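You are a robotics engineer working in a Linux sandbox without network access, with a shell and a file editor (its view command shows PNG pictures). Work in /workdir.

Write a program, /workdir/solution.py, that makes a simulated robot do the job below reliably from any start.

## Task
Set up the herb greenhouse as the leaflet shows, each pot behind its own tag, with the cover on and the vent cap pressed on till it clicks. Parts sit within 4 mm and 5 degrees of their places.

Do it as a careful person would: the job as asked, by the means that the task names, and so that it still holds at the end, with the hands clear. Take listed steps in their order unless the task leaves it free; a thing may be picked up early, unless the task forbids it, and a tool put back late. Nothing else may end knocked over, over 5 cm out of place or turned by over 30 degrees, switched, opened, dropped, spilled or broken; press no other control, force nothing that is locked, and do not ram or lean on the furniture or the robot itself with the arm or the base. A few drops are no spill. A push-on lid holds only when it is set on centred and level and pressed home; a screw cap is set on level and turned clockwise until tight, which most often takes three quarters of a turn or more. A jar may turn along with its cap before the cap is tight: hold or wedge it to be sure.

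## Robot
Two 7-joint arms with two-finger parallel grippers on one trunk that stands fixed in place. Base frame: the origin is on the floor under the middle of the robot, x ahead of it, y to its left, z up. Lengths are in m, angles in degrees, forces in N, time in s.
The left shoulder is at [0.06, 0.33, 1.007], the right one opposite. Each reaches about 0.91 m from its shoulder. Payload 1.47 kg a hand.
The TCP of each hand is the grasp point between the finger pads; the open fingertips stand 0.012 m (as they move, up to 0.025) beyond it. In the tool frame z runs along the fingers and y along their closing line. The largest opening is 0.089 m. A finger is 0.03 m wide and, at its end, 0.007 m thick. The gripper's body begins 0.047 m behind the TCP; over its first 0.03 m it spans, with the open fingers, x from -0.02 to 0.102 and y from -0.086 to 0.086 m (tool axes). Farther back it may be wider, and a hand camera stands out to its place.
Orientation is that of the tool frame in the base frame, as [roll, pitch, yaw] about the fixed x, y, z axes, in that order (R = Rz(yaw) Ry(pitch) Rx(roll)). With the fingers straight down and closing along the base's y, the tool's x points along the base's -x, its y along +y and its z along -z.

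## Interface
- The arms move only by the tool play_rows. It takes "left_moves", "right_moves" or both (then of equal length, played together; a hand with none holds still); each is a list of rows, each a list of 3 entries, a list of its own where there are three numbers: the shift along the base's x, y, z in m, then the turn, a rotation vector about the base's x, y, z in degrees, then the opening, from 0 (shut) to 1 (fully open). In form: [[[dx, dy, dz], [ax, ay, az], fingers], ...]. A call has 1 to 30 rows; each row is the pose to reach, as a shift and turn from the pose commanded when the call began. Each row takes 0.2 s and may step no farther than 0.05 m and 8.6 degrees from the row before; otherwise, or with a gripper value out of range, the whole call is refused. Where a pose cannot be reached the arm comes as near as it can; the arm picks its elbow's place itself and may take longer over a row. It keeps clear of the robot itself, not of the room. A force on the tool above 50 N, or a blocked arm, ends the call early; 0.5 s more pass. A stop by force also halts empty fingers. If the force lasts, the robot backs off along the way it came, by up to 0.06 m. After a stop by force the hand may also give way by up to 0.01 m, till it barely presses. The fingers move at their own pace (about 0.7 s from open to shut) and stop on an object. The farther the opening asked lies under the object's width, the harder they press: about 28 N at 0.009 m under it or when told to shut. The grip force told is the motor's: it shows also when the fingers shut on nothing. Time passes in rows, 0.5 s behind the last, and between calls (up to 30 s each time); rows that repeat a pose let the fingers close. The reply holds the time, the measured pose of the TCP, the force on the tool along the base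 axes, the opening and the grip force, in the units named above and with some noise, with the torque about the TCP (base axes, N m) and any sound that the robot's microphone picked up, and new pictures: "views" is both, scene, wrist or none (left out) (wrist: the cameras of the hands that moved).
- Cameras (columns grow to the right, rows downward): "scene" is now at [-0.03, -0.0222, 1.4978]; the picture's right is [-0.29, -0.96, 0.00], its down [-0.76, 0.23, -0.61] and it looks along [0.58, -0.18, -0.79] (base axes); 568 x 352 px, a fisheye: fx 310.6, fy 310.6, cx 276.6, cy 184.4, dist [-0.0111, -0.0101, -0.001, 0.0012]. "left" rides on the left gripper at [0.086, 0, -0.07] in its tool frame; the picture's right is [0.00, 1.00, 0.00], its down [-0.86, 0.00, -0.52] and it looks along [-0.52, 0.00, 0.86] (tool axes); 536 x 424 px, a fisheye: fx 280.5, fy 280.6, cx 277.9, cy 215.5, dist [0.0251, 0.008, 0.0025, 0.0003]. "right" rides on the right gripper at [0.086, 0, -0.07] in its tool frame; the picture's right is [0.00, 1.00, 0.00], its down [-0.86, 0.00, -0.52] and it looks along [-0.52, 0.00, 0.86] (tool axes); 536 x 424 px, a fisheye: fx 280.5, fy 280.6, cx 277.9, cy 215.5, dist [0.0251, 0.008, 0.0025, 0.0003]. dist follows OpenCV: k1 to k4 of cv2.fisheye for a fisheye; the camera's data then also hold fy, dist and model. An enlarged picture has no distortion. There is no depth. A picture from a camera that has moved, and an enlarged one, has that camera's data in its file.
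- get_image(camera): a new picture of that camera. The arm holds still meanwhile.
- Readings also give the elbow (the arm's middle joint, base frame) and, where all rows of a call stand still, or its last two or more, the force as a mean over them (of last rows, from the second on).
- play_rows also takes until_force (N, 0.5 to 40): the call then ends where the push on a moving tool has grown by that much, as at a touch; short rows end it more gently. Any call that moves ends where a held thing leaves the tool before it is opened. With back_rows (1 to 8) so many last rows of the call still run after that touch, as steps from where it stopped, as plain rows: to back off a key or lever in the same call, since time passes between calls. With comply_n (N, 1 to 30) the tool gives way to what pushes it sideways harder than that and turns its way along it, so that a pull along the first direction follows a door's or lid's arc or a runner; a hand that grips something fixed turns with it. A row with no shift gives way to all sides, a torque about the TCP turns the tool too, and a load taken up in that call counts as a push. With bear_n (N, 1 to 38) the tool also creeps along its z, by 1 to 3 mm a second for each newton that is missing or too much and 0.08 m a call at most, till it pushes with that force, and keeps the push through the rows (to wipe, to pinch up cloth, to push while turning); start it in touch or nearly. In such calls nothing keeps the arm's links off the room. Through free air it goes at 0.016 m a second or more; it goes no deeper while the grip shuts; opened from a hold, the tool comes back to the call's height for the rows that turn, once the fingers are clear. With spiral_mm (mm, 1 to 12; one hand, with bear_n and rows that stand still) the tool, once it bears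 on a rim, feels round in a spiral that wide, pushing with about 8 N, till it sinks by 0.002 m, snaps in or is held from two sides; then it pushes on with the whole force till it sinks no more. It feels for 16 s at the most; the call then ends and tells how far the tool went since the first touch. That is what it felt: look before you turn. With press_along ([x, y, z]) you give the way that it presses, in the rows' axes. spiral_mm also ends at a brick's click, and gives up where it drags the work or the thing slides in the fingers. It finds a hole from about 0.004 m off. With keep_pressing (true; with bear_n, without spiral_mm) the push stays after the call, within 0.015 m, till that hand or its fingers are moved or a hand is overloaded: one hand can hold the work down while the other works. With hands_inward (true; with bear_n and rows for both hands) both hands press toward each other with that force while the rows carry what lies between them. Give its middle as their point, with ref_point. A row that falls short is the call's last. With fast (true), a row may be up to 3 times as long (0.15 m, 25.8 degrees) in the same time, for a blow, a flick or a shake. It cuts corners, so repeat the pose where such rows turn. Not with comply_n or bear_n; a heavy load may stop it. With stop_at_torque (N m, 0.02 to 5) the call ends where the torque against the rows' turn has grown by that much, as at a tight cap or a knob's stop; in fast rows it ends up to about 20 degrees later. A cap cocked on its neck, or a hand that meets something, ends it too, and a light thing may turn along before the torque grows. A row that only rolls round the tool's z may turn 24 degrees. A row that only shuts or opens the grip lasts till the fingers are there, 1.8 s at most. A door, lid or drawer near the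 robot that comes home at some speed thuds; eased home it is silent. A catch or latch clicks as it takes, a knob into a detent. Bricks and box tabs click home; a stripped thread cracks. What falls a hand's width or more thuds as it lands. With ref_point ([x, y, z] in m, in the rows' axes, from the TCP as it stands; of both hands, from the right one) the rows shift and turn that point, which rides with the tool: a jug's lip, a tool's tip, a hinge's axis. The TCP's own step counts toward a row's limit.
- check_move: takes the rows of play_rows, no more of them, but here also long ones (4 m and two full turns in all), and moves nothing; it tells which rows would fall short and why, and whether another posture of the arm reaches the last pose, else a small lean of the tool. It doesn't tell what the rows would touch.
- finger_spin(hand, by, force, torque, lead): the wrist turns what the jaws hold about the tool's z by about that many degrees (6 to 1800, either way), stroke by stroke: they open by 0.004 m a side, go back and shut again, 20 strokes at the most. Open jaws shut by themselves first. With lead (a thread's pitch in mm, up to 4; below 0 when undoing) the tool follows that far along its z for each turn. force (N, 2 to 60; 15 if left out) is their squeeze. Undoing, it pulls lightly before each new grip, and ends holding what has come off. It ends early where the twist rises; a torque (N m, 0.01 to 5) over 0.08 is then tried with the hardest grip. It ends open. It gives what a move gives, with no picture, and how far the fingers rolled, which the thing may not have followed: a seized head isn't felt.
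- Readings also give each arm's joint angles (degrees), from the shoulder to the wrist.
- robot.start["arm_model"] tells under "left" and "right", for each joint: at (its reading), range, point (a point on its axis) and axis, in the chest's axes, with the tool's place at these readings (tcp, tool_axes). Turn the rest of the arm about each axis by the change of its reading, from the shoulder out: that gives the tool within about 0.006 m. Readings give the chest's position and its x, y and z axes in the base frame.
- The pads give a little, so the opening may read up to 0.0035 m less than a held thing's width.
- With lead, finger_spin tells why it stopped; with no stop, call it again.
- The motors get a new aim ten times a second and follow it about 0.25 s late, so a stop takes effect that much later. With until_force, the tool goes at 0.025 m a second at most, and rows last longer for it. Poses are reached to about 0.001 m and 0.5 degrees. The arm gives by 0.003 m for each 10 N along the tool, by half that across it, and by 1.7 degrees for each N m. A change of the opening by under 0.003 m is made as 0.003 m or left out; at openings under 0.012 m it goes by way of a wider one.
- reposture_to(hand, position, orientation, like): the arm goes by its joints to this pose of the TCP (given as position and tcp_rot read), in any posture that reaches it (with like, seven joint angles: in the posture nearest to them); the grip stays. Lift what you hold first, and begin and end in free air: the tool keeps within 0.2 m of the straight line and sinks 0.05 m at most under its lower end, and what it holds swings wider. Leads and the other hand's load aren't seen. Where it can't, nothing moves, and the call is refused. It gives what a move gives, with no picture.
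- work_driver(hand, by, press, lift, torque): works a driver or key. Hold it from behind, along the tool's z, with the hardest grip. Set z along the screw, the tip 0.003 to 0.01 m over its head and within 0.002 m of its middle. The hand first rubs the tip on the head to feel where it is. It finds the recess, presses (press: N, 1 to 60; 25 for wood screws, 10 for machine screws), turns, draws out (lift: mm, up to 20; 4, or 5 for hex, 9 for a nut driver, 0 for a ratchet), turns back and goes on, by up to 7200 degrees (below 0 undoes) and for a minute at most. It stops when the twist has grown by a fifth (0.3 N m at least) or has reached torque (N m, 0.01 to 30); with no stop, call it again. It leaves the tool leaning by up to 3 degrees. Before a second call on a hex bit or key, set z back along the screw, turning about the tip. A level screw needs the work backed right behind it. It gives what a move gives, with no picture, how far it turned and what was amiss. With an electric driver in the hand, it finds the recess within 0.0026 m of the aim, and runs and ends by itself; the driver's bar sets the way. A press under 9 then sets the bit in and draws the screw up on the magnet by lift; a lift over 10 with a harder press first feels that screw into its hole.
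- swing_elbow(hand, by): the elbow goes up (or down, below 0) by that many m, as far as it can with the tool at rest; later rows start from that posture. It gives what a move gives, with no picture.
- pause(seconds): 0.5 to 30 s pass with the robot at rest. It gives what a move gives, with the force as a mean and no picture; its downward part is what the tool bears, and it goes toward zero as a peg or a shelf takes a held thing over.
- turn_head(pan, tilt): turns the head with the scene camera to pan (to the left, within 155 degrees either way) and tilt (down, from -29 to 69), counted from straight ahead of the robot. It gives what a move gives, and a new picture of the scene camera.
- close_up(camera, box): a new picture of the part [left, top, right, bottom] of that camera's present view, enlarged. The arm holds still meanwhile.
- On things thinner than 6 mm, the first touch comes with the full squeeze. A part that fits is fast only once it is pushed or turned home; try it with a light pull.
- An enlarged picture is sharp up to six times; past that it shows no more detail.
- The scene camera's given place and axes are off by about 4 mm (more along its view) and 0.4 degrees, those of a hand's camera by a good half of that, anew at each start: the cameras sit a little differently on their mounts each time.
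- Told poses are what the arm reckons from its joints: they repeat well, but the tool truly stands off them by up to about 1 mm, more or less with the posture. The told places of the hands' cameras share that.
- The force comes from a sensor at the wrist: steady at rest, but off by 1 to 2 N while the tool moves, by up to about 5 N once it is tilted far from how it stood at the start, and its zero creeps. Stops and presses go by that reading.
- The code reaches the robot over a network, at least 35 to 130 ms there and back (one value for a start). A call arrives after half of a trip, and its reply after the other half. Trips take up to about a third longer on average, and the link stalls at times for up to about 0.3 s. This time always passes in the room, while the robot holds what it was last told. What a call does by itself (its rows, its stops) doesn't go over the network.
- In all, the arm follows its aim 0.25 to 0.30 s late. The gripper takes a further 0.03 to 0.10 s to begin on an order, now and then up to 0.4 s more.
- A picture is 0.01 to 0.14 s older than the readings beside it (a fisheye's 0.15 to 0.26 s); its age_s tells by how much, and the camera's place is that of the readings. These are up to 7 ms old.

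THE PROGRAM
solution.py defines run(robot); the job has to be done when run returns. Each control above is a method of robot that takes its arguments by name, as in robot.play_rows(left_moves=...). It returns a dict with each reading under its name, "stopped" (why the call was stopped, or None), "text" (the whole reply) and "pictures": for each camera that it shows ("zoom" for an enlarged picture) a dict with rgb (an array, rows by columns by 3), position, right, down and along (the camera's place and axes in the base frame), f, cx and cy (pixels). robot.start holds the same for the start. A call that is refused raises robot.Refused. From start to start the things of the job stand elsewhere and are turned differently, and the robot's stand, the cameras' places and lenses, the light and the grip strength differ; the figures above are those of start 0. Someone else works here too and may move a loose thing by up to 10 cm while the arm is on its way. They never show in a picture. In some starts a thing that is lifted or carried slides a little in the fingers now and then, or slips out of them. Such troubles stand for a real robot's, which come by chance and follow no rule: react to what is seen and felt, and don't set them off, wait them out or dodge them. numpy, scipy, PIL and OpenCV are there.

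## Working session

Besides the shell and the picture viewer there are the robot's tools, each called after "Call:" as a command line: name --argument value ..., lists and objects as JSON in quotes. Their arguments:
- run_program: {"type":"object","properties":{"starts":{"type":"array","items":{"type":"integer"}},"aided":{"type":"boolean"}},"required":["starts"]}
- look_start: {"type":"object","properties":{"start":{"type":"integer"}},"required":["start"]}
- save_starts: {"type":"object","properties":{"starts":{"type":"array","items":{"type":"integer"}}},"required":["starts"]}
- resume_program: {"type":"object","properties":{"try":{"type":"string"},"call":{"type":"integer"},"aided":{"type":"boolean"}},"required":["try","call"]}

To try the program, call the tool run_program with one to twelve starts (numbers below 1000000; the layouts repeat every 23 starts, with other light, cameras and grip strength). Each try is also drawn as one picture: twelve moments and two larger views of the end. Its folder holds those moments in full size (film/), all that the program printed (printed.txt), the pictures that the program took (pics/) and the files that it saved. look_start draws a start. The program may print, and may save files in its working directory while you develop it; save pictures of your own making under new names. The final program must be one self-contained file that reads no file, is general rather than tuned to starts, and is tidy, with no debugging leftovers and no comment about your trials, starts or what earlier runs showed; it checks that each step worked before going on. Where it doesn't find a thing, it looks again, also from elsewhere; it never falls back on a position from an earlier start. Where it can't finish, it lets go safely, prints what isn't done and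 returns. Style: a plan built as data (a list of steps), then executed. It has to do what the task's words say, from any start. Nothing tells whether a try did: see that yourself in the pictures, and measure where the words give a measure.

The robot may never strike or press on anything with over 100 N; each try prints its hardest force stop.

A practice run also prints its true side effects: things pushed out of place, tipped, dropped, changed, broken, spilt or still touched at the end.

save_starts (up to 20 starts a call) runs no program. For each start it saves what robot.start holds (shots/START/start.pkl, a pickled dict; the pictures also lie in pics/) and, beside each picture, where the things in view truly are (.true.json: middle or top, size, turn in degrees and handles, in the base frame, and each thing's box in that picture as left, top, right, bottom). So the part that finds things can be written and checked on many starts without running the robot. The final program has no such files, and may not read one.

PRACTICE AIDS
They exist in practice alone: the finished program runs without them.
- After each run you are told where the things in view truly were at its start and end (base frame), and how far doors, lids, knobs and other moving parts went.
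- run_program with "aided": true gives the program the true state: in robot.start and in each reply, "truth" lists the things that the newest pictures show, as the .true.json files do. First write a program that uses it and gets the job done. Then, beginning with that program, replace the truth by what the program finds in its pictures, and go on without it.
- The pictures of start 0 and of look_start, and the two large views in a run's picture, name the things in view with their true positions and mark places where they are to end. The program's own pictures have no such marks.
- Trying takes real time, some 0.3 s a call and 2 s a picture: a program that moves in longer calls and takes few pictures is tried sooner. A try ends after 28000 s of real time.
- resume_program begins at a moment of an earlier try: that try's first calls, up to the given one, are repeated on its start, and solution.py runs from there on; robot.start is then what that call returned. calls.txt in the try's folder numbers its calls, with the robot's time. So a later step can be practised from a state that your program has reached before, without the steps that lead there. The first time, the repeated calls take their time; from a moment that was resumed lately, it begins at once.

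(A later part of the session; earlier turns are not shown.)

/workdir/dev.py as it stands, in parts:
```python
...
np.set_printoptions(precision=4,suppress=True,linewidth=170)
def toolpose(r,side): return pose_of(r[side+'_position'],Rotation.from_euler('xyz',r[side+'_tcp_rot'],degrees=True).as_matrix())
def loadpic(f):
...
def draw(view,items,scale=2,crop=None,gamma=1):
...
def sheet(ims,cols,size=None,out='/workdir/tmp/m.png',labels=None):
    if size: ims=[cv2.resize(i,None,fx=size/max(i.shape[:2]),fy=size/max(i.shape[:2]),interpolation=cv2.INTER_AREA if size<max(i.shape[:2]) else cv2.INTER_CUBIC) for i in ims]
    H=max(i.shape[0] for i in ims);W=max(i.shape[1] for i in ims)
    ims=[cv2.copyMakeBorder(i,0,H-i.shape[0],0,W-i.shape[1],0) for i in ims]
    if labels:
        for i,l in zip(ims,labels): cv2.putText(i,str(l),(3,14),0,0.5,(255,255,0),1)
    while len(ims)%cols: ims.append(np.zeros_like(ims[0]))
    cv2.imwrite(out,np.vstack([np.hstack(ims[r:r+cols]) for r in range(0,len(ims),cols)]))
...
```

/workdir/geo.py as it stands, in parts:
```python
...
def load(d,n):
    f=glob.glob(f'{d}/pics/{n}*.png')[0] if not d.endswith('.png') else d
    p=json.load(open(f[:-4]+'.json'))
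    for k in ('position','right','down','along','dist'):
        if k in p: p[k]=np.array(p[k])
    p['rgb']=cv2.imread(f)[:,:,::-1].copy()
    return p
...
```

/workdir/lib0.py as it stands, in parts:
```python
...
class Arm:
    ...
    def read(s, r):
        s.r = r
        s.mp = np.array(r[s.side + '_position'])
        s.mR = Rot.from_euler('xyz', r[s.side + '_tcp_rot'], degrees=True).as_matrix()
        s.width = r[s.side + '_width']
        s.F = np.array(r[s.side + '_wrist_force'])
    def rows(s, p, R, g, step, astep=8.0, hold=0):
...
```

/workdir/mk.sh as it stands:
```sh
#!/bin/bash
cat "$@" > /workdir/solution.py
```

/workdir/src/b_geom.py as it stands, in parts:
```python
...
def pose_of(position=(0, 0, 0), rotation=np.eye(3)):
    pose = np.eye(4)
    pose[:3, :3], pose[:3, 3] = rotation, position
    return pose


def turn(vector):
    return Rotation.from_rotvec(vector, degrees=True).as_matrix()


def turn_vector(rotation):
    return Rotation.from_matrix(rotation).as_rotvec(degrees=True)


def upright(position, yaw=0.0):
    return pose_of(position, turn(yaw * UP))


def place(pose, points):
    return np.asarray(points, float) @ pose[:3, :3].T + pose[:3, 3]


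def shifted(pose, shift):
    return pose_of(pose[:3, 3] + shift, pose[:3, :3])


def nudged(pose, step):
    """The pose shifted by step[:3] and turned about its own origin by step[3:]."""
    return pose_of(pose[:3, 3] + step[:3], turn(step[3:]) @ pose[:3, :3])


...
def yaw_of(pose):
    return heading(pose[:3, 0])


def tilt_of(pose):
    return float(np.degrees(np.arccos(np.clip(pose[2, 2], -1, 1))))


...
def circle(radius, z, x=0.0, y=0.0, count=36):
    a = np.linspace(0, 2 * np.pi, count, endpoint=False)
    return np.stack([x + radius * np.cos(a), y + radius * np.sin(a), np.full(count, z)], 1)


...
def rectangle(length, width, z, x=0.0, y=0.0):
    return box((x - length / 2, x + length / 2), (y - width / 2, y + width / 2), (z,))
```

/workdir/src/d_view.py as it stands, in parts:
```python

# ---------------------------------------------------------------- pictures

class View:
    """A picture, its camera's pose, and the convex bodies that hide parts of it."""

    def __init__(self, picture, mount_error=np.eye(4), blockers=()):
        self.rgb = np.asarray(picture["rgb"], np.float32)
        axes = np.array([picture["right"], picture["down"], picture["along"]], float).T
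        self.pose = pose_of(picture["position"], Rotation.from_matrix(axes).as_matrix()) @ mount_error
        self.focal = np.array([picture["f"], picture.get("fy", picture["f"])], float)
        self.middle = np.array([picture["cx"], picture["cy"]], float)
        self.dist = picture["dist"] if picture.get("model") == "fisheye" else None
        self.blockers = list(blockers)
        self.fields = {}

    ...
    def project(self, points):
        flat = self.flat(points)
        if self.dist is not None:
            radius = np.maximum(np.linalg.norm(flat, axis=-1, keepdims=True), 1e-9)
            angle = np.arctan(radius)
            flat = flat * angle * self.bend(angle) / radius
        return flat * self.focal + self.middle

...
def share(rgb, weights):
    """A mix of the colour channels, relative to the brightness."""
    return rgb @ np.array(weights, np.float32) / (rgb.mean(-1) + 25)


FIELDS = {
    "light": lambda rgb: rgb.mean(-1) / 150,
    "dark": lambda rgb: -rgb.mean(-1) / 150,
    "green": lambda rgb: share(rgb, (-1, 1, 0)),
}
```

View /workdir/tmp/m.png

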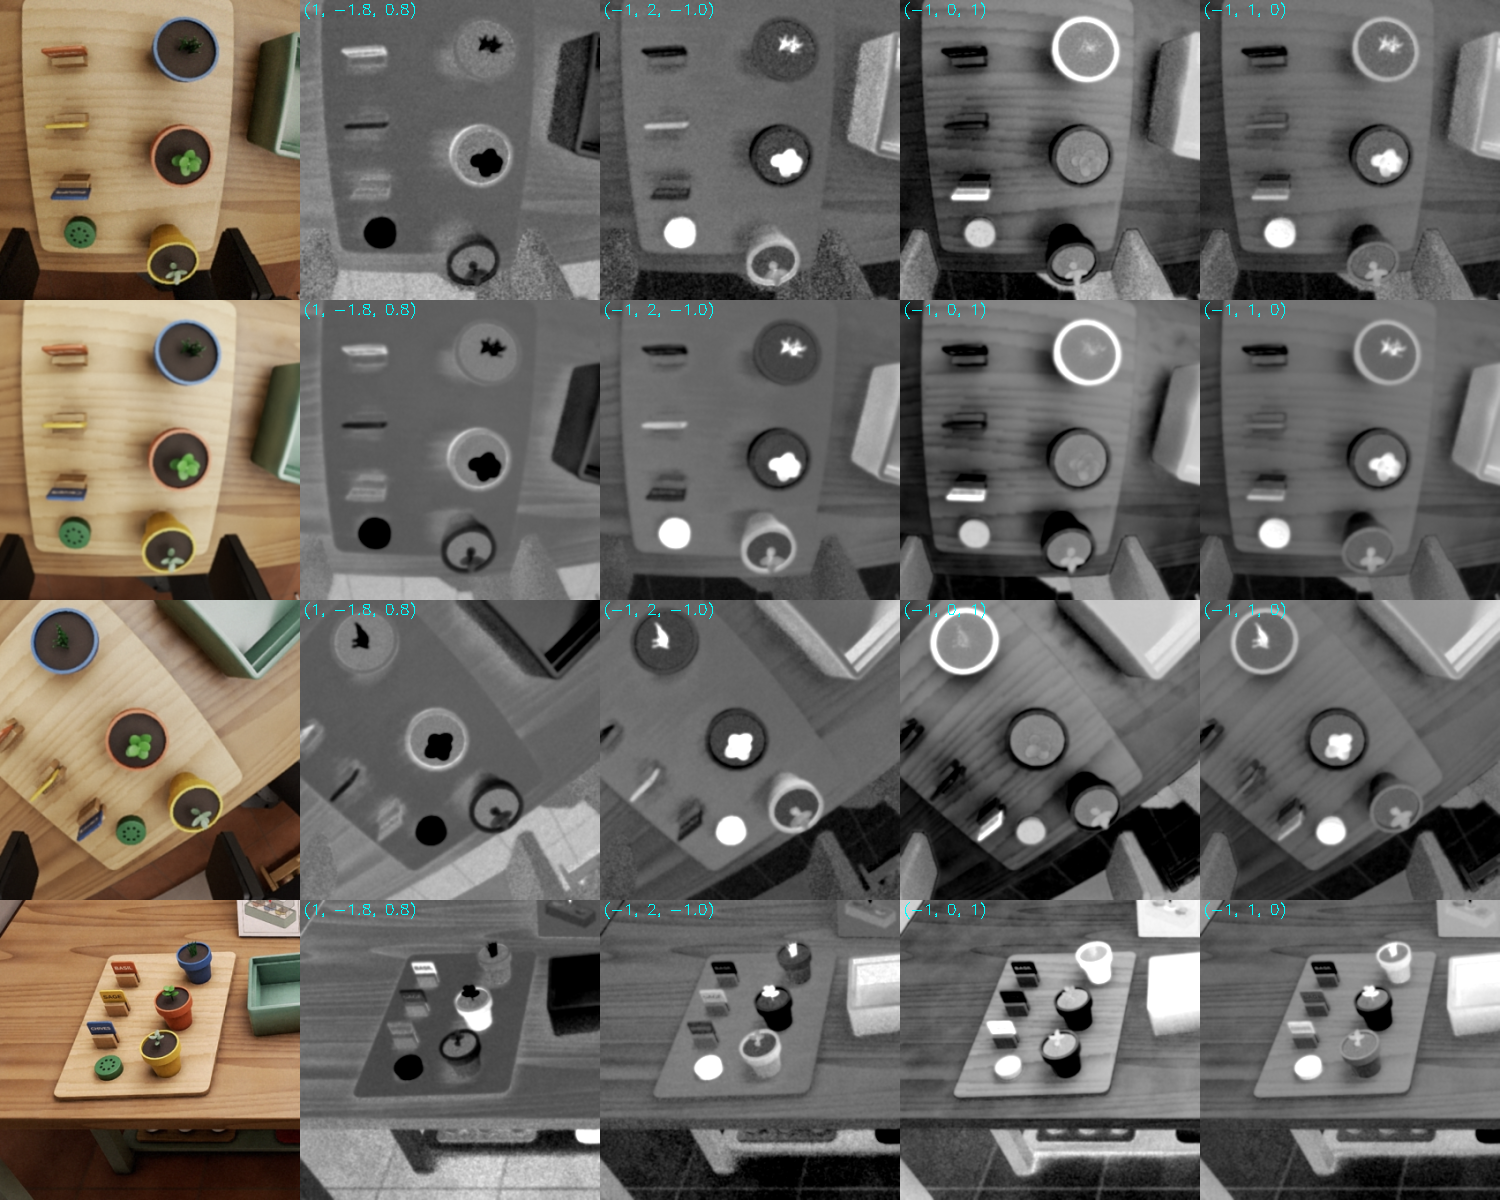

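```bash
cd /workdir; python3 - <<'EOF'
s=open('src/d_view.py').read()
s=s.replace('''    def __init__(self, picture, mount_error=np.eye(4), blockers=()):
        self.rgb = np.asarray(picture["rgb"], np.float32)
        axes = np.array([picture["right"], picture["down"], picture["along"]], float).T
        self.pose = pose_of(picture["position"], Rotation.from_matrix(axes).as_matrix()) @ mount_error
''','''    def __init__(self, picture, pose=None, blockers=()):
        self.rgb = np.asarray(picture["rgb"], np.float32)
        axes = np.array([picture["right"], picture["down"], picture["along"]], float).T
        self.pose = pose_of(picture["position"], axes) if pose is None else pose
''')
s=s[:s.index('FIELDS = {')]+'''FIELDS = {
    "bright": lambda rgb: rgb.max(-1) / 150,
    "dark": lambda rgb: -rgb.max(-1) / 150,
    "white": lambda rgb: rgb.min(-1) / 120,
    "not white": lambda rgb: -rgb.min(-1) / 120,
    "green": lambda rgb: share(rgb, (-1, 1, 0)),
    "red": lambda rgb: share(rgb, (1.5, -2.7, 1.2)),
    "yellow": lambda rgb: share(rgb, (-1.5, 3, -1.5)),
    "blue": lambda rgb: share(rgb, (-0.7, 0, 0.7)),
}

'''
open('src/d_view.py','w').write(s)
EOF
cat > src/f_parts.py <<'EOF'

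# ---------------------------------------------------------------- the parts
# Each part's frame has z up and its origin in the middle of its underside (the deck's: of its top face).
# x runs from front to back when the part is in place; the long sides and the tags' faces run along y.

BOARD = 0.010
TROUGH_SIZE = (0.120, 0.280, 0.062)
DECK_SIZE = (0.106, 0.266)
DECK_SEAT = 0.054
HOLE_X, HOLE_RADIUS, PITCH = 0.014, 0.0243, 0.078
SLOT_X, SOCKET_TOP = -0.0362, 0.0125
POT_RADIUS, POT_HEIGHT, POT_COLLAR = 0.027, 0.054, 0.042
TAG_WIDTH, TAG_HEIGHT, TAG_NECK, STEM_WIDTH, TAG_THICKNESS = 0.036, 0.050, 0.028, 0.012, 0.003
COVER_SIZE = (0.105, 0.265, 0.077)
NECK_RADIUS, NECK_TOP = 0.014, 0.097
CAP_RADIUS, CAP_HEIGHT = 0.0185, 0.014
BAYS = (PITCH, 0.0, -PITCH)


def rounded(depth, width, radius, heights):
    return np.vstack([circle(radius, z, x, y, 12) for z in heights
                      for x, y, _ in rectangle(depth - 2 * radius, width - 2 * radius, 0)])


def cylinder(radius, low, high):
    return np.vstack([circle(radius, low), circle(radius, high)])


def trough_outlines():
    return [Outline("green", rounded(*TROUGH_SIZE[:2], 0.006, (0.002, TROUGH_SIZE[2] - 0.001)))]


def slot_outlines():
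    return [Outline("dark", rectangle(0.004, 0.013, SOCKET_TOP, SLOT_X, y)) for y in BAYS]


def deck_outlines():
    raised = [box((-0.018, 0.018), (y - 0.003, y + 0.003), (0, 0.027)) for y in (-0.118, 0.118)]
    raised += [box((SLOT_X - 0.006, SLOT_X + 0.006), (y - 0.0125, y + 0.0125), (0, SOCKET_TOP)) for y in BAYS]
    holes = [Outline("not white", circle(HOLE_RADIUS, 0, HOLE_X, y), behind=raised) for y in BAYS]
    return holes + slot_outlines() + [Outline("white", rectangle(*DECK_SIZE, 0), behind=raised)]


def pot_outlines(colour):
    return [Outline("dark", circle(POT_RADIUS - 0.0025, POT_HEIGHT)),
            Outline(colour, np.vstack([cylinder(POT_RADIUS, POT_COLLAR, POT_HEIGHT), circle(0.017, 0.0)]))]


def tag_head():
    edge = TAG_THICKNESS / 2
    return np.vstack([box((-edge, edge), (-y, y), (z,)) for y, z in (
        (TAG_WIDTH / 2 - 0.002, TAG_NECK), (TAG_WIDTH / 2, TAG_NECK + 0.002),
        (TAG_WIDTH / 2, TAG_HEIGHT - 0.002), (TAG_WIDTH / 2 - 0.002, TAG_HEIGHT))])


def tag_outlines(colour):
    return [Outline(colour, tag_head())]


def neck_outlines():
    return [Outline("dark", circle(0.011, NECK_TOP))]


def cap_outlines():
    return [Outline("green", cylinder(CAP_RADIUS, 0.0, CAP_HEIGHT - 0.0007))]

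EOF
cat > src/g_arm.py <<'EOF'

# ---------------------------------------------------------------- the arms

FULL_OPENING = 0.0888
FINGER_HALF_WIDTH = 0.015
CAMERA_MOUNT = pose_of((0.0857, 0.0, -0.0703), turn((0, -31.15, 0)) @ turn((0, 0, 90)))
# The straight edges of an open finger as the hand's camera sees them, in the tool frame.
FINGER_EDGES = np.array([
    [[12.0, -69.8, -45.4], [12.0, -62.1, -37.7]], [[15.0, -53.0, -29.0], [15.0, -52.9, -11.9]],
    [[15.0, -51.9, -2.4], [15.0, -51.9, 10.3]], [[15.0, -51.0, 10.25], [15.0, -47.2, 10.25]],
    [[9.4, -44.3, 10.2], [-10.5, -44.3, 10.15]], [[-14.2, -44.3, 7.5], [-14.2, -44.3, -22.6]]]) / 1000
ELBOW_UP = (0, 20, 0, 90, 0, 50, 0)


def lean(azimuth, tilt):
    """Tool axes with the fingers down, leaning by tilt toward azimuth, and the camera on that side."""
    return turn(azimuth * UP) @ turn((0, -tilt, 0)) @ np.diag([1.0, -1.0, -1.0])


def finger_length(width):
    """How far the fingertips stand beyond the TCP at an opening."""
    return float(np.interp(width, (0.0, 0.03, 0.05, 0.07, 0.089), (0.025, 0.0242, 0.0222, 0.018, 0.012)))


class Arm:
    def __init__(self, robot, side):
        self.robot, self.side = robot, side
        self.sign = 1 if side == "left" else -1
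        self.mount = CAMERA_MOUNT
        self.read(robot.start)
        self.opening = self.width

    def read(self, reply):
        angles = reply[self.side + "_tcp_rot"]
        self.pose = pose_of(reply[self.side + "_position"], Rotation.from_euler("xyz", angles, degrees=True).as_matrix())
        self.width = reply[self.side + "_width"]
        self.force = np.array(reply.get(self.side + "_mean force", reply[self.side + "_wrist_force"]))
        self.joints = np.array(reply[self.side + "_joint angles"])
        return reply

    def play(self, poses, **options):
        fingers = float(np.clip(self.opening / FULL_OPENING, 0, 1))
        rows = [[(p[:3, 3] - self.pose[:3, 3]).tolist(), turn_vector(p[:3, :3] @ self.pose[:3, :3].T).tolist(), fingers]
                for p in poses]
        return self.read(self.robot.play_rows(**{self.side + "_moves": rows}, **options))

    def move(self, *goals, step=0.045, settle=1, **options):
        """Goes through the goals on straight lines, easing into and out of each."""
        poses, start = [], self.pose
        for goal in goals:
            change = np.append(goal[:3, 3] - start[:3, 3], turn_vector(goal[:3, :3] @ start[:3, :3].T))
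            count = int(1.5 * max(np.linalg.norm(change[:3]) / step, np.linalg.norm(change[3:]) / 8)) + 1
            poses += [nudged(start, change * t * t * (3 - 2 * t)) for t in np.arange(1, count + 1) / count]
            start = goal
        poses += [start] * settle
        while poses:
            reply = self.play(poses[:30], **options)
            poses = [] if reply["stopped"] else poses[30:]
        return reply

    def grip(self, opening):
        self.opening = opening
        return self.play([self.pose] * 2)

    def reposture(self, goal):
        angles = Rotation.from_matrix(goal[:3, :3]).as_euler("xyz", degrees=True)
        return self.read(self.robot.reposture_to(hand=self.side, position=goal[:3, 3].tolist(),
                                                 orientation=angles.tolist(), like=list(ELBOW_UP)))

    def view_of(self, picture):
        half, tip = self.width / 2, finger_length(self.width) - 0.0015
        bodies = [box((-0.03, 0.035), (-0.05, 0.05), (-0.08, -0.047))]
        for s in (1, -1):
            bodies.append(box((-FINGER_HALF_WIDTH, FINGER_HALF_WIDTH), (s * half, s * (half + 0.009)), (-0.05, tip)))
            bodies.append(box((-0.018, 0.018), (s * (half + 0.006), s * (half + 0.03)), (-0.06, tip - 0.034)))
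        return View(picture, self.pose @ self.mount, [place(self.pose, body) for body in bodies])

    def look(self):
        self.wide = self.view_of(self.robot.get_image(camera=self.side)["pictures"][self.side])
        self.wide.pose = self.pose @ self.mount
        return self.wide

    def zoom(self, points):
        self.wide.pose = self.pose @ self.mount
        return self.view_of(close_up(self.robot, self.side, self.wide, points))

    def calibrate(self):
        """Finds how the camera sits on the hand from where it sees the open fingers."""
        view = self.look()
        view.blockers = []
        edges = [e for edge in FINGER_EDGES for e in (edge, edge[::-1] * (1, -1, 1))]
        found = fit([view], self.pose, [Outline("dark", e, True) for e in edges],
                    [0.004] * 3 + [0.2] * 3, (0.005, 0.002, 0.001, 0.0005))
        self.mount = np.linalg.inv(found.pose) @ view.pose
        return found.support


def close_up(robot, camera, wide, points):
    """An enlarged picture of the part of a wide view that holds the points."""
    pixels = wide.project(points)
    size = np.array(wide.rgb.shape[1::-1])
    half = int(np.clip(np.ptp(pixels, axis=0).max() / 2, 46, size[1] / 2 - 1))
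    middle = np.clip((pixels.min(0) + pixels.max(0)) / 2, half, size - half).astype(int)
    return robot.close_up(camera=camera, box=(np.append(middle - half, middle + half)).tolist())["pictures"]["zoom"]

EOF
cat > dbg.py <<'EOF'

np.set_printoptions(precision=4, suppress=True, linewidth=170)
import pickle
VIEWS = {}
def keep(name, view, *extra):
    VIEWS[f'{len(VIEWS):03d}_{name}'] = (view.rgb.astype(np.uint8), {k: v for k, v in view.__dict__.items() if k not in ('rgb', 'fields')}, extra)
def dump():
    pickle.dump(VIEWS, open('views.pkl', 'wb'))
def ps(p): return f'{p[:3,3]*1000} yaw {yaw_of(p):.2f} tilt {tilt_of(p):.2f}'
def say(tag, arm, r):
    extra = [l for l in r['text'].split('\n') if not l.startswith(('left_', 'right_', 'chest', 'head', 'time', 'left joints', 'right joints', 'truth'))]
    print(tag, 't', r['time'], arm.pose[:3, 3], 'w', arm.width, 'g', r[arm.side + '_grasp_force'], 'F', arm.force, arm.joints.round(), r['stopped'], extra)
def truth(r):
    return {t['name']: t for t in r.get('truth', [])}
EOF
cat > e4.py <<'EOF'

def pinch(point, az, tilt, width, inset=0.005):
    """tool pose with the fingertips' low corner at the height of point, inset nearer than it"""
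    R = lean(az, tilt)
    corner = np.array(point) - inset * turn(az * UP)[:, 0]
    return pose_of(corner - R @ (-FINGER_HALF_WIDTH, 0, finger_length(width)), R)

def hover(arm, point, az, tilt, dist):
    R = lean(az, tilt)
    return pose_of(np.array(point) - (R @ arm.mount[:3, 2]) * dist - R @ arm.mount[:3, 3], R)

def run(robot):
    try: go(robot)
    finally: dump()

def go(robot):
    L, R = Arm(robot, 'left'), Arm(robot, 'right')
    say('rp', R, R.reposture(pose_of([0.5, -0.42, 1.02], lean(0, 15))))
    say('rp', L, L.reposture(pose_of([0.5, 0.48, 1.02], lean(0, 15))))
    T = truth(robot.turn_head(pan=0, tilt=44))
    tp = lambda n, z, dy=90: upright(T[n]['centre'][:2] + [z], T[n]['yaw'] + dy)
    trough, deck = tp('herb trough', .74), tp('pot deck', .766)
    say('hov', R, R.move(hover(R, trough[:3, 3] + [-.02, -.03, .06], 15, 32, 0.24), settle=3))
    print(R.calibrate(), R.mount[:3, 3])
    v = R.look(); f = fit([v], trough, trough_outlines(), [.01, .01, .005, 0, 0, 3], (.008, .004, .002, .001)); trough = f.pose; keep('trough', v, f.pose)
    print('trough', ps(f.pose), f[1:])
    say('hov', R, R.move(hover(R, deck[:3, 3], yaw_of(deck), 25, 0.24), settle=3))
    v = R.look(); f = fit([v], deck, deck_outlines(), [.01, .01, .005, 0, 0, 3], (.008, .004, .002, .001)); deck = f.pose; keep('deck', v, f.pose)
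    print('deck', ps(f.pose), f[1:])
    g = pinch(place(deck, (SLOT_X, 0, 0.001)), yaw_of(deck), 25, 0.024, 0.003)
    R.opening = 0.04
    say('above', R, R.move(shifted(g, 0.05 * UP), settle=2))
    keep('deck_above', R.look(), deck)
    say('down', R, R.move(g, until_force=4))
    say('shut', R, R.grip(0))
    keep('deck_shut', R.look(), deck)
    say('lift', R, R.move(shifted(R.pose, 0.06 * UP), step=0.02, settle=3))
    v = R.look(); f = fit([v], shifted(deck, 0.06 * UP), deck_outlines(), [.005] * 3 + [3] * 3, (.008, .004, .002, .001)); keep('deck_held', v, f.pose)
    print('held', ps(f.pose), f[1:])
    held = np.linalg.inv(R.pose) @ f.pose
    seat = trough @ pose_of(DECK_SEAT * UP)
    say('carry', R, R.move(shifted(seat, 0.03 * UP) @ np.linalg.inv(held), step=0.03, settle=3))
    v = R.look(); f = fit([v], R.pose @ held, deck_outlines(), [.005] * 3 + [3] * 3, (.008, .004, .002, .001)); keep('deck_over', v, f.pose)
    print('held', ps(f.pose), f[1:])
    held = np.linalg.inv(R.pose) @ f.pose
    say('lower', R, R.move(shifted(seat, -0.012 * UP) @ np.linalg.inv(held), until_force=4))
    print(ps(R.pose @ held), ps(seat))
    say('open', R, R.grip(0.036))
    say('up', R, R.move(shifted(R.pose, 0.04 * UP), hover(R, trough[:3, 3] + [-.02, -.03, .06], 15, 32, 0.2), settle=3))
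    v = R.look(); f = fit([v], seat, deck_outlines()[:-1], [.005] * 3 + [1] * 3, (.008, .004, .002, .001)); keep('deck_in', v, f.pose)
    print('in', ps(np.linalg.inv(trough) @ f.pose), f[1:])
    say('park', R, R.move(pose_of([0.5, -0.42, 1.02], lean(0, 15))))
    # left arm
    say('hov', L, L.move(hover(L, trough[:3, 3] + [-.02, .03, .06], -15, 32, 0.22), settle=3))
    print(L.calibrate(), L.mount[:3, 3])
    v = L.look(); f = fit([v], f.pose, deck_outlines()[:-1], [.005] * 3 + [0, 0, 1], (.008, .004, .002, .001)); keep('deck_in', v, f.pose); deck = f.pose
    print('in', ps(f.pose), f[1:])
    az = yaw_of(deck)
    for name, colour, y in (('basil', 'red', PITCH), ('chives', 'blue', 0), ('sage', 'yellow', -PITCH)):
        pot = tp(name + ' pot', .75)
        g = pinch(place(pot, (0, 0, POT_COLLAR + 0.001)), 0, 30, 0.054, 0.006)
        L.opening = 0.074
        say('above', L, L.move(shifted(g, 0.07 * UP), settle=3))
        v = L.look(); f = fit([v], pot, pot_outlines(colour), [.01, .01, .002, 0, 0, 0], (.006, .003, .002, .001)); pot = f.pose; keep('pot', v, f.pose, colour)
        print('pot', ps(f.pose), f[1:])
        g = pinch(place(pot, (0, 0, POT_COLLAR + 0.001)), 0, 30, 0.054, 0.006)
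        say('down', L, L.move(shifted(g, 0.03 * UP), g, step=0.02))
        say('shut', L, L.grip(0.05))
        held = np.linalg.inv(L.pose) @ upright(pot[:3, 3])
        say('lift', L, L.move(shifted(L.pose, 0.10 * UP), step=0.03, settle=3))
        v = L.look(); f = fit([v], L.pose @ held, pot_outlines(colour), [.003] * 3 + [3, 3, 0], (.004, .002, .001)); keep('pot_held', v, f.pose, colour)
        print('held', ps(f.pose), ps(L.pose @ held), f[1:])
        seat = deck @ pose_of((HOLE_X, y, -POT_COLLAR))
        say('carry', L, L.move(shifted(seat, 0.095 * UP) @ np.linalg.inv(held), shifted(seat, 0.02 * UP) @ np.linalg.inv(held), step=0.03, settle=3))
        keep('pot_over', L.look(), L.pose @ held, colour)
        say('lower', L, L.move(shifted(seat, -0.008 * UP) @ np.linalg.inv(held), until_force=3))
        print(ps(L.pose @ held), ps(seat))
        say('open', L, L.grip(0.058))
        say('up', L, L.move(shifted(L.pose, 0.07 * UP), step=0.02, settle=3))
        v = L.look(); f = fit([v], seat, pot_outlines(colour)[:1], [.003] * 3 + [0, 0, 0], (.004, .002, .001)); keep('pot_in', v, f.pose, colour)
        print('in', ps(np.linalg.inv(seat) @ f.pose), f[1:])
    say('park', L, L.move(pose_of([0.55, 0.40, 1.0], lean(0, 15))))
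EOF
./mk.sh src/*.py dbg.py e4.py; python3 -c "
from dev import *; print(CAMERA_MOUNT)"
```

```text
[[ 0.     -0.8558 -0.5173  0.0857]
 [ 1.      0.      0.      0.    ]
 [ 0.     -0.5173  0.8558 -0.0703]
 [ 0.      0.      0.      1.    ]]
```

Call:
run_program --starts '[0]' --aided true

```text
start 0: the program ran to its end; ended at 108 s after 62 calls; force stops 0; side effects: none; picture: runs/005_start0/film.png
truly, at the start (base frame, m): herb trough middle [0.725, 0.005, 0.771], turned -96.0 degrees; pot deck middle [0.669, -0.237, 0.777], turned 2.0 degrees; basil pot middle [0.675, 0.24, 0.789], turned -90.0 degrees; basil tag middle [0.766, 0.34, 0.775], turned -90.0 degrees; chives pot middle [0.765, 0.24, 0.789], turned -40.0 degrees; chives tag middle [0.636, 0.34, 0.775], turned -90.0 degrees; sage pot middle [0.565, 0.239, 0.789], turned -156.0 degrees; sage tag middle [0.701, 0.34, 0.775], turned -90.0 degrees; clear cover middle [0.675, -0.368, 0.798], turned 2.0 degrees; vent cap middle [0.575, 0.34, 0.757], turned -90.0 degrees; right herb greenhouse board middle [0.672, -0.302, 0.751], turned -88.0 degrees
truly, at the end (base frame, m): herb trough middle [0.729, 0.01, 0.771], turned -96.0 degrees; pot deck middle [0.729, 0.01, 0.805], turned -96.0 degrees; basil pot middle [0.749, 0.086, 0.793], turned -35.0 degrees; basil tag middle [0.766, 0.34, 0.775], turned -90.0 degrees; chives pot middle [0.764, 0.239, 0.789], turned -44.0 degrees; chives tag middle [0.636, 0.34, 0.775], turned -90.0 degrees; sage pot middle [0.735, -0.069, 0.793], turned 161.0 degrees; sage tag middle [0.701, 0.34, 0.775], turned -90.0 degrees; clear cover middle [0.675, -0.368, 0.798], turned 2.0 degrees; vent cap middle [0.575, 0.34, 0.757], turned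 -90.0 degrees; left herb greenhouse board middle [0.69, 0.285, 0.758], turned -90.0 degrees; right herb greenhouse board middle [0.672, -0.302, 0.751], turned -88.0 degrees
-38.  29.  47.] stopped in row 1 (left hand): the force on the tool changed by as much as was asked; the commanded pose now lies on the row's line, as far along as the tool got ["stopped in row 1 (left hand): the force on the tool changed by as much as was asked; the commanded pose now lies on the row's line, as far along as the tool got"]
[741.0062   4.5541 752.4232] yaw -6.45 tilt 0.41 [740.3213   4.6633 750.8672] yaw -6.23 tilt 0.40
open t 81.3 [0.7374 0.0053 0.8216] w 0.0585 g 0.1 F [-0.16 -0.02 -0.22] [ 18.  50.  12.  78. -38.  29.  47.] None []
up t 83.8 [0.7371 0.0057 0.8913] w 0.0585 g 0.0 F [-0.03  0.02 -0.33] [ 17.  44.  15.  77. -34.  35.  42.] None []
in [  1.2412   5.9675 -11.4463] yaw -0.00 tilt 0.00 (1.0, 1.0)
above t 87.2 [0.5609 0.2388 0.8892] w 0.0745 g 0.0 F [ 0.14 -0.08 -0.32] [ -2.   1.  10. 142. -29.   8.  36.] None []
pot [564.8882 239.9919 751.9743] yaw -66.00 tilt 0.00 (0.8235294117647058, 1.0)
down t 89.5 [0.5615 0.2398 0.8205] w 0.0745 g 0.1 F [ 0.  -0.2  0.1] [  8.  14.  -5. 136. -69.   0.  73.] None []
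shut t 90.7 [0.5614 0.2396 0.8207] w 0.0535 g 18.2 F [-0.05 -0.04  0.22] [  8.  13.  -5. 136. -69.   0.  73.] None []
lift t 93.0 [0.5613 0.2394 0.9207] w 0.0535 g 17.9 F [-0.29 -0.03 -0.82] [ -2.  -3.  12. 141. -19.  13.  28.] None []
held [565.8526 239.7934 850.2084] yaw -0.00 tilt 1.20 [564.7882 239.7919 851.9743] yaw -0.00 tilt 0.00 (0.9631147540983607, 0.8652482269503546)
carry t 98.8 [ 0.735  -0.0686  0.8558] w 0.0548 g 17.9 F [ 1.99  4.12 15.42] [ 24.  55.  14.  65. -40.  38.  51.] None []
lower t 100.2 [ 0.7369 -0.0653  0.8501] w 0.0548 g 14.1 F [-0.2 -1.  -0.6] [ 25.  55.  14.  64. -40.  38.  51.] stopped in row 1 (left hand): the force on the tool changed by as much as was asked; the commanded pose now lies on the row's line, as far along as the tool got ["stopped in row 1 (left hand): the force on the tool changed by as much as was asked; the commanded pose now lies on the row's line, as far along as the tool got"]
[741.3648 -65.3329 781.4297] yaw -5.50 tilt 0.80 [731.8615 -72.8761 751.1466] yaw -6.23 tilt 0.40
open t 101.2 [ 0.7367 -0.0657  0.8513] w 0.0575 g 0.4 F [-0.05  0.38 -0.3 ] [ 25.  55.  14.  64. -40.  38.  51.] None []
up t 103.8 [ 0.7365 -0.066   0.9207] w 0.0575 g 0.1 F [-0.21  0.34 -0.32] [ 24.  51.  16.  61. -36.  45.  47.] None []
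in [ 1.8416  7.4613 -0.2518] yaw -0.00 tilt 0.00 (1.0, 1.0)
park t 108.2 [0.5492 0.4003 1.0002] w 0.0575 g 0.1 F [-0.3 -0.2 -0.8] [-19.  -7.  10. 124.   5.  48. -12.] None []
```

```bash
cd /workdir; cut -c1-190 runs/005_start0/printed.txt | head -48; cat > sv.py <<'EOF'
from dev import *
def views(run):
    D=pickle.load(open(f'/workdir/runs/{run}/views.pkl','rb')); out={}
    for k,(rgb,d,extra) in D.items():
        v=View.__new__(View); v.__dict__.update(d); v.rgb=rgb.astype(np.float32); v.fields={}; out[k]=(v,extra)
    return out
if __name__=='__main__':
    ims=[];lab=[]
    for k,(v,e) in views(sys.argv[1]).items():
        if len(sys.argv)>4 and not any(a in k for a in sys.argv[4:]): continue
        n=k[4:].split('_')[0]; items=[]
        if e and n+'_outlines' in globals(): items=[(e[0],globals()[n+'_outlines'](*e[1:]))]
        ims.append(draw(v,items,2)); lab.append(k)
    sheet(ims,int(sys.argv[2]),int(sys.argv[3]),labels=lab)
EOF
python3 sv.py 005_start0 3 536 000 002 003 004 005 006 008 009 010 011 012 013
```

```text
rp t 3.4 [ 0.5002 -0.4201  1.0197] w 0.0887 g 0.1 F [-0.2  0.4  0.2] [-23. -16.   9. 129.   8.  53. -18.] None []
rp t 7.3 [0.5002 0.4795 1.0198] w 0.0887 g 0.0 F [ 0.2 -0.1 -0.1] [-27. -13.   6. 126.   8.  54. -26.] None []
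hov t 12.9 [ 0.667  -0.0346  0.9353] w 0.0887 g 0.1 F [-0.52  0.63  0.25] [  7.  25.  21. 103. -35.  25.  38.] None []
0.9807692307692307 [ 0.0857 -0.0012 -0.0723]
trough [725.4427   5.0628 739.2263] yaw -6.16 tilt 0.00 (0.9873417721518988, 0.9875)
hov t 17.5 [ 0.6714 -0.259   0.9025] w 0.0887 g 0.1 F [-0.36  0.13 -0.41] [-44.  50.  62.  85. -19.  65. -79.] None []
deck [ 668.5461 -237.9236  765.1011] yaw 92.47 tilt 0.00 (1.0, 0.9142156862745098)
above t 19.2 [ 0.6699 -0.2732  0.8444] w 0.0395 g 0.0 F [-0.01 -0.06 -0.54] [-45.  55.  59.  88. -23.  59. -80.] None []
down t 22.2 [ 0.6699 -0.2738  0.7955] w 0.0395 g 0.1 F [ 0.4 -0.1  0.5] [-44.  58.  56.  90. -25.  54. -81.] None []
shut t 23.4 [ 0.6698 -0.2738  0.7954] w 0.024 g 27.7 F [-0.25 -0.12  0.24] [-43.  58.  56.  90. -25.  54. -81.] None []
lift t 25.9 [ 0.6703 -0.2743  0.8551] w 0.024 g 27.5 F [-0.18  0.   -1.32] [-45.  53.  59.  88. -22.  60. -80.] None []
held [ 668.7965 -238.2362  825.4635] yaw 92.32 tilt 0.19 (0.9907063197026023, 0.9259896729776248)
carry t 31.1 [0.6892 0.009  0.853 ] w 0.024 g 27.8 F [-0.45  0.48 -0.74] [ 26.  43.   7.  82. -32.  39.  58.] None []
held [725.1951   5.2863 823.3366] yaw -5.87 tilt 0.22 (0.9664804469273743, 0.9258620689655173)
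lower t 33.6 [0.6898 0.009  0.8235] w 0.024 g 27.9 F [-1.5  0.5  1.7] [ 27.  45.   6.  82. -33.  37.  60.] stopped in row 2 (right hand): the force on the tool changed by as much as was aske
[725.8127   4.9666 793.8998] yaw -6.37 tilt 0.30 [725.4427   5.0628 793.2263] yaw -6.16 tilt 0.00
open t 34.8 [0.6898 0.0089 0.8235] w 0.0355 g 0.1 F [-0.57  0.71  0.51] [ 27.  45.   6.  82. -33.  37.  60.] None []
up t 37.5 [ 0.6695 -0.0358  0.892 ] w 0.0355 g 0.0 F [-0.58  0.72  0.28] [ 14.  28.  13. 104. -34.  20.  38.] None []
in [ 0.3895  0.1887 53.1305] yaw -0.25 tilt 0.40 (0.9695817490494296, 0.9359430604982206)
park t 41.6 [ 0.5004 -0.4204  1.0201] w 0.0355 g 0.0 F [-0.3  0.6  0.1] [-17. -16.   4. 130.   6.  52. -16.] None []
hov t 46.1 [0.668  0.0453 0.9144] w 0.0887 g 0.1 F [0.06 0.12 0.12] [  9.  26.  18. 105. -33.  22.  36.] None []
0.9872611464968153 [ 0.0844 -0.0015 -0.0714]
in [726.6731   6.3039 792.9509] yaw -6.23 tilt 0.40 (1.0, 1.0)
above t 49.1 [0.671  0.2399 0.8893] w 0.074 g 0.1 F [ 0.04 -0.14 -0.16] [ -6.  19.  14. 118. -31.  15.  33.] None []
pot [674.7526 240.8498 749.0345] yaw 0.00 tilt 0.00 (0.9891891891891892, 1.0)
down t 51.5 [0.6714 0.2412 0.818 ] w 0.074 g 0.1 F [ 0.  -0.6  0.1] [  1.  28.   4. 118. -39.   6.  42.] None []
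shut t 53.0 [0.6713 0.2411 0.8182] w 0.054 g 18.7 F [ 0.18 -0.56  0.02] [  1.  28.   4. 118. -39.   6.  42.] None []
lift t 55.3 [0.6712 0.2407 0.9176] w 0.054 g 18.3 F [ 0.09 -0.07 -0.68] [ -9.  16.  17. 117. -25.  19.  28.] None []
held [675.1288 240.6871 849.1844] yaw -0.00 tilt 0.24 [674.6526 240.4498 848.4345] yaw 0.00 tilt 0.00 (0.9715447154471545, 0.8541666666666666)
carry t 59.4 [0.7462 0.0837 0.8402] w 0.054 g 18.4 F [-0.05 -0.01 -0.91] [  9.  44.  14.  87. -36.  24.  40.] None []
lower t 61.0 [0.7465 0.0825 0.8346] w 0.054 g 18.4 F [ 0.4 -0.1  0.3] [ 10.  44.  13.  87. -37.  24.  41.] stopped in row 1 (left hand): the force on the tool changed by as much as was asked
[749.6771  82.0113 765.4226] yaw -6.15 tilt 0.22 [748.7811  82.2026 750.5879] yaw -6.23 tilt 0.40
open t 62.6 [0.7464 0.0836 0.8346] w 0.058 g 0.0 F [-0.07  0.    0.04] [ 10.  44.  13.  87. -36.  24.  41.] None []
up t 65.1 [0.7459 0.0834 0.9044] w 0.058 g 0.1 F [-0.16  0.16  0.07] [  8.  38.  17.  86. -32.  31.  36.] None []
in [0.1556 6.0067 1.1855] yaw -0.00 tilt 0.00 (1.0, 1.0)
above t 67.7 [0.7618 0.2397 0.8888] w 0.074 g 0.1 F [ 0.03 -0.01 -0.13] [ -5.  35.  15.  94. -28.  24.  28.] None []
pot [764.6503 240.9672 748.3501] yaw 50.00 tilt 0.00 (1.0, 1.0)
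down t 70.2 [0.7606 0.2408 0.8174] w 0.074 g 0.1 F [-0.1 -0.1 -0.2] [ -4.  42.  11.  95. -34.  16.  33.] None []
shut t 71.9 [0.7605 0.2412 0.8175] w 0.0532 g 18.4 F [-0.14 -0.12 -0.15] [ -4.  42.  11.  95. -34.  16.  33.] None []
lift t 73.5 [0.7605 0.241  0.9184] w 0.0493 g 0.0 F [-0.2  0.2 -0.2] [ -8.  32.  18.  94. -27.  27.  26.] stopped in row 6 (left hand): the held thing left the tool; the commanded pose is no
held [766.3018 240.6043 848.2385] yaw -0.05 tilt 0.54 [764.8911 240.6582 849.2654] yaw -0.05 tilt 0.22 (0.13270142180094788, 0.7429577464788732)
carry t 78.1 [0.7364 0.0056 0.8396] w 0.0493 g 0.1 F [ 0.38  0.06 -0.35] [ 19.  48.  11.  79. -36.  30.  46.] None []
lower t 80.0 [0.7374 0.0053 0.8216] w 0.0493 g 0.1 F [-0.2 -0.1  0.1] [ 18.  50.  12.  78. -38.  29.  47.] stopped in row 1 (left hand): the force on the tool changed by as much as was asked
[741.0062   4.5541 752.4232] yaw -6.45 tilt 0.41 [740.3213   4.6633 750.8672] yaw -6.23 tilt 0.40
open t 81.3 [0.7374 0.0053 0.8216] w 0.0585 g 0.1 F [-0.16 -0.02 -0.22] [ 18.  50.  12.  78. -38.  29.  47.] None []
up t 83.8 [0.7371 0.0057 0.8913] w 0.0585 g 0.0 F [-0.03  0.02 -0.33] [ 17.  44.  15.  77. -34.  35.  42.] None []
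in [  1.2412   5.9675 -11.4463] yaw -0.00 tilt 0.00 (1.0, 1.0)
above t 87.2 [0.5609 0.2388 0.8892] w 0.0745 g 0.0 F [ 0.14 -0.08 -0.32] [ -2.   1.  10. 142. -29.   8.  36.] None []
```

View /workdir/tmp/m.png

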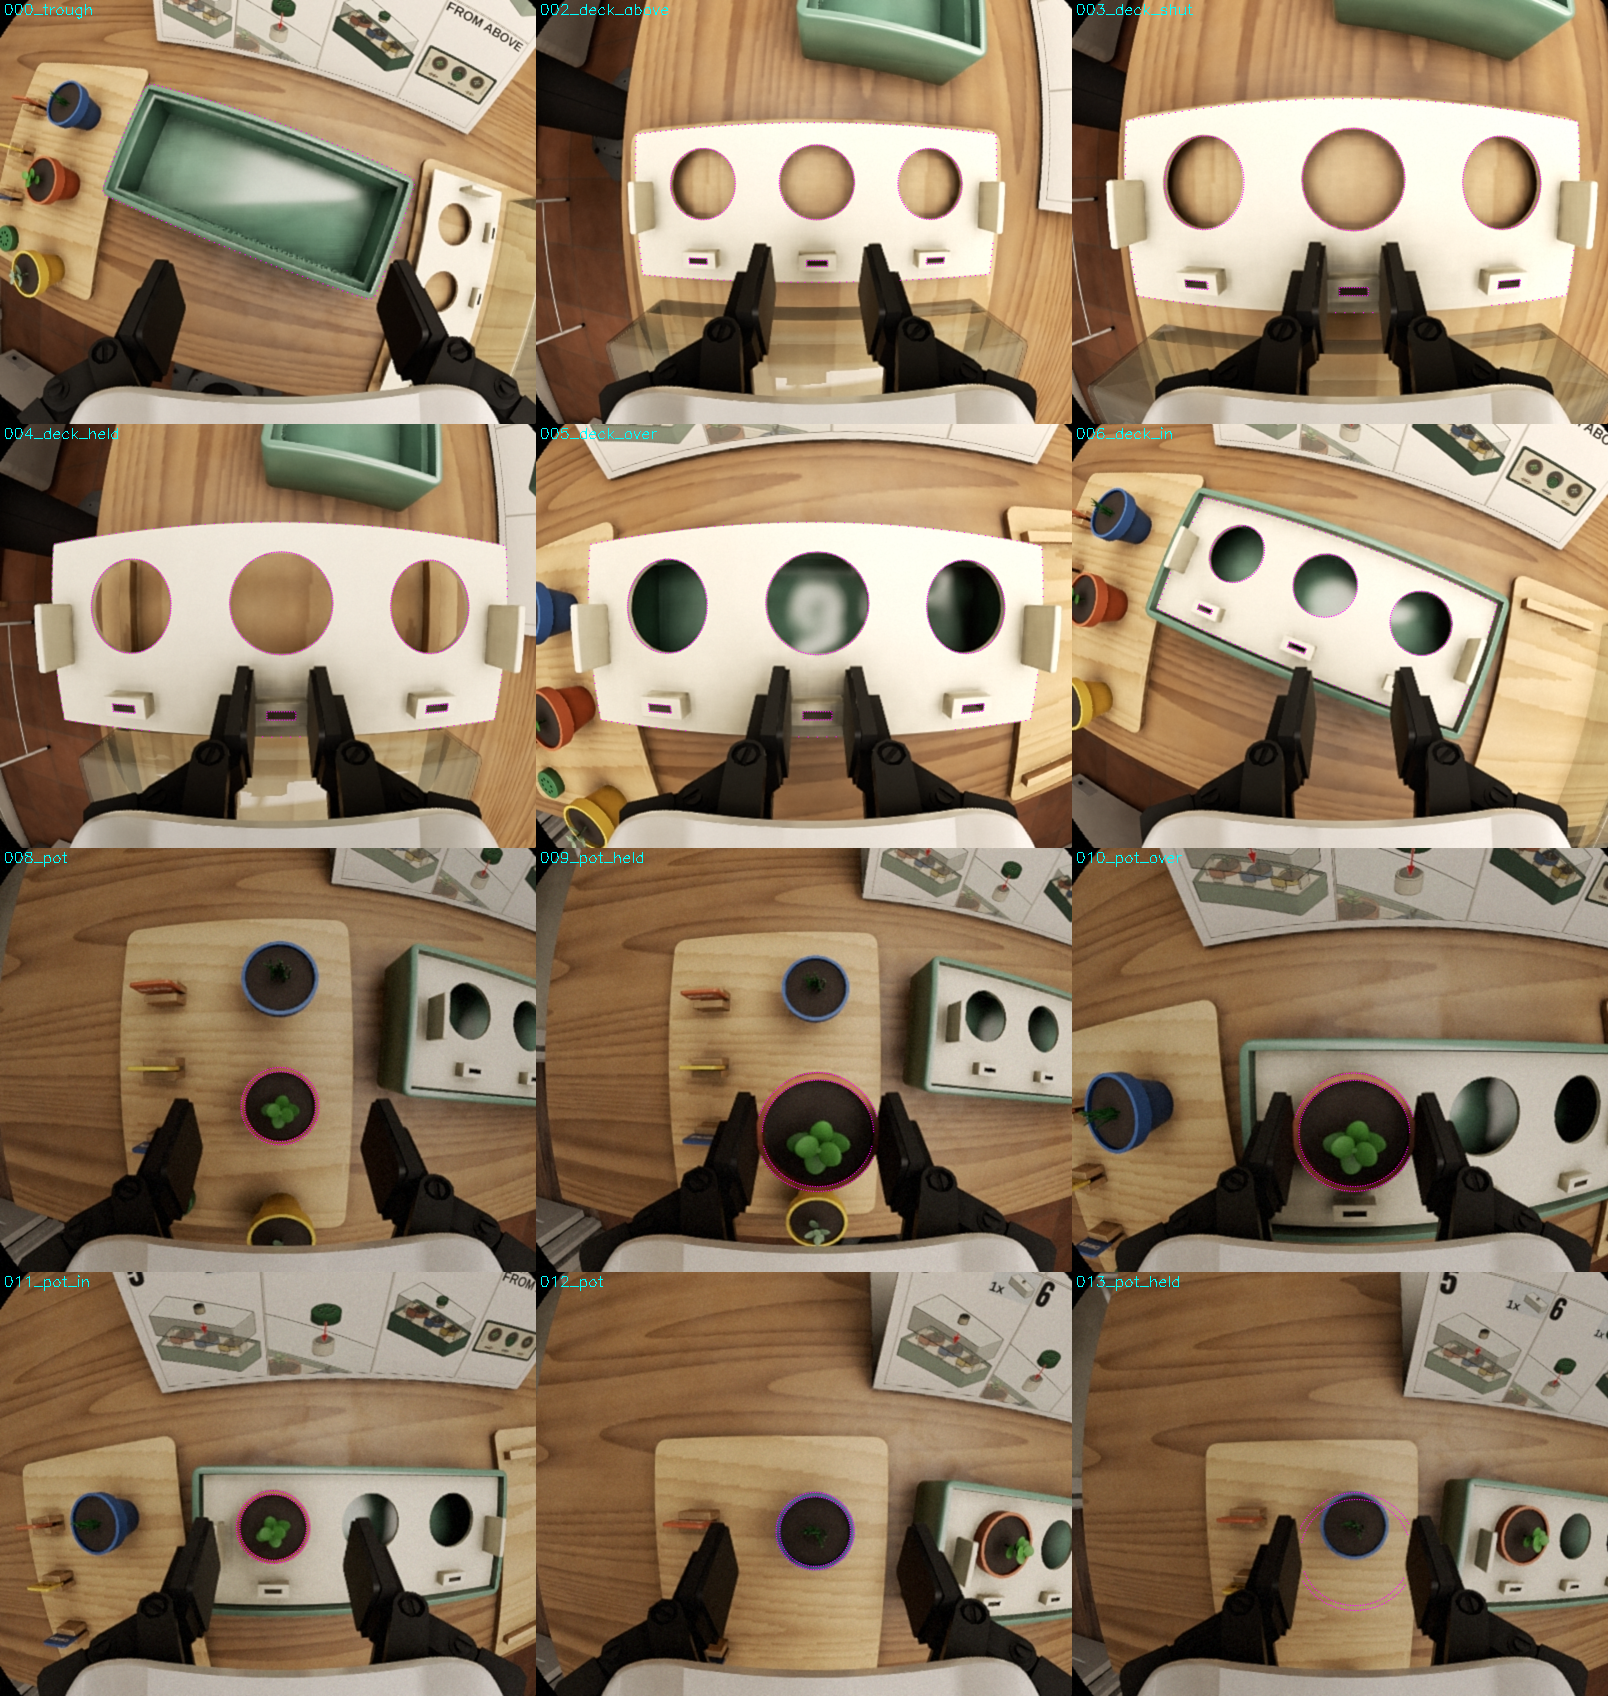

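```bash
cd /workdir
python3 - <<'EOF'
s=open('src/g_arm.py').read()
s=s.replace("    return float(np.interp(width, (0.0, 0.03, 0.05, 0.07, 0.089), (0.025, 0.0242, 0.0222, 0.018, 0.012)))","    return float(np.sqrt(0.055 ** 2 - (width / 2 - 0.009) ** 2) - 0.030)")
open('src/g_arm.py','w').write(s)
s=open('dbg.py').read()
s=s.replace("r['stopped'], extra)","(r['stopped'] or '')[:80], [e[:150] for e in extra if not e.startswith('stopped')])")
open('dbg.py','w').write(s)
s=open('e4.py').read()
s=s.replace("POT_COLLAR + 0.001)), 0, 30","POT_COLLAR - 0.005)), -20, 30").replace("held = np.linalg.inv(L.pose) @ upright(pot[:3, 3])","held = np.linalg.inv(L.pose) @ upright(pot[:3, 3], 35)").replace("L.grip(0.05)","L.grip(0.04)").replace("shifted(seat, -0.008 * UP)","shifted(seat, 0.006 * UP)").replace("L.grip(0.058)","L.grip(0.061)")
open('e4.py','w').write(s)
EOF
./mk.sh src/*.py dbg.py e4.py
```

```text
(no output)
```

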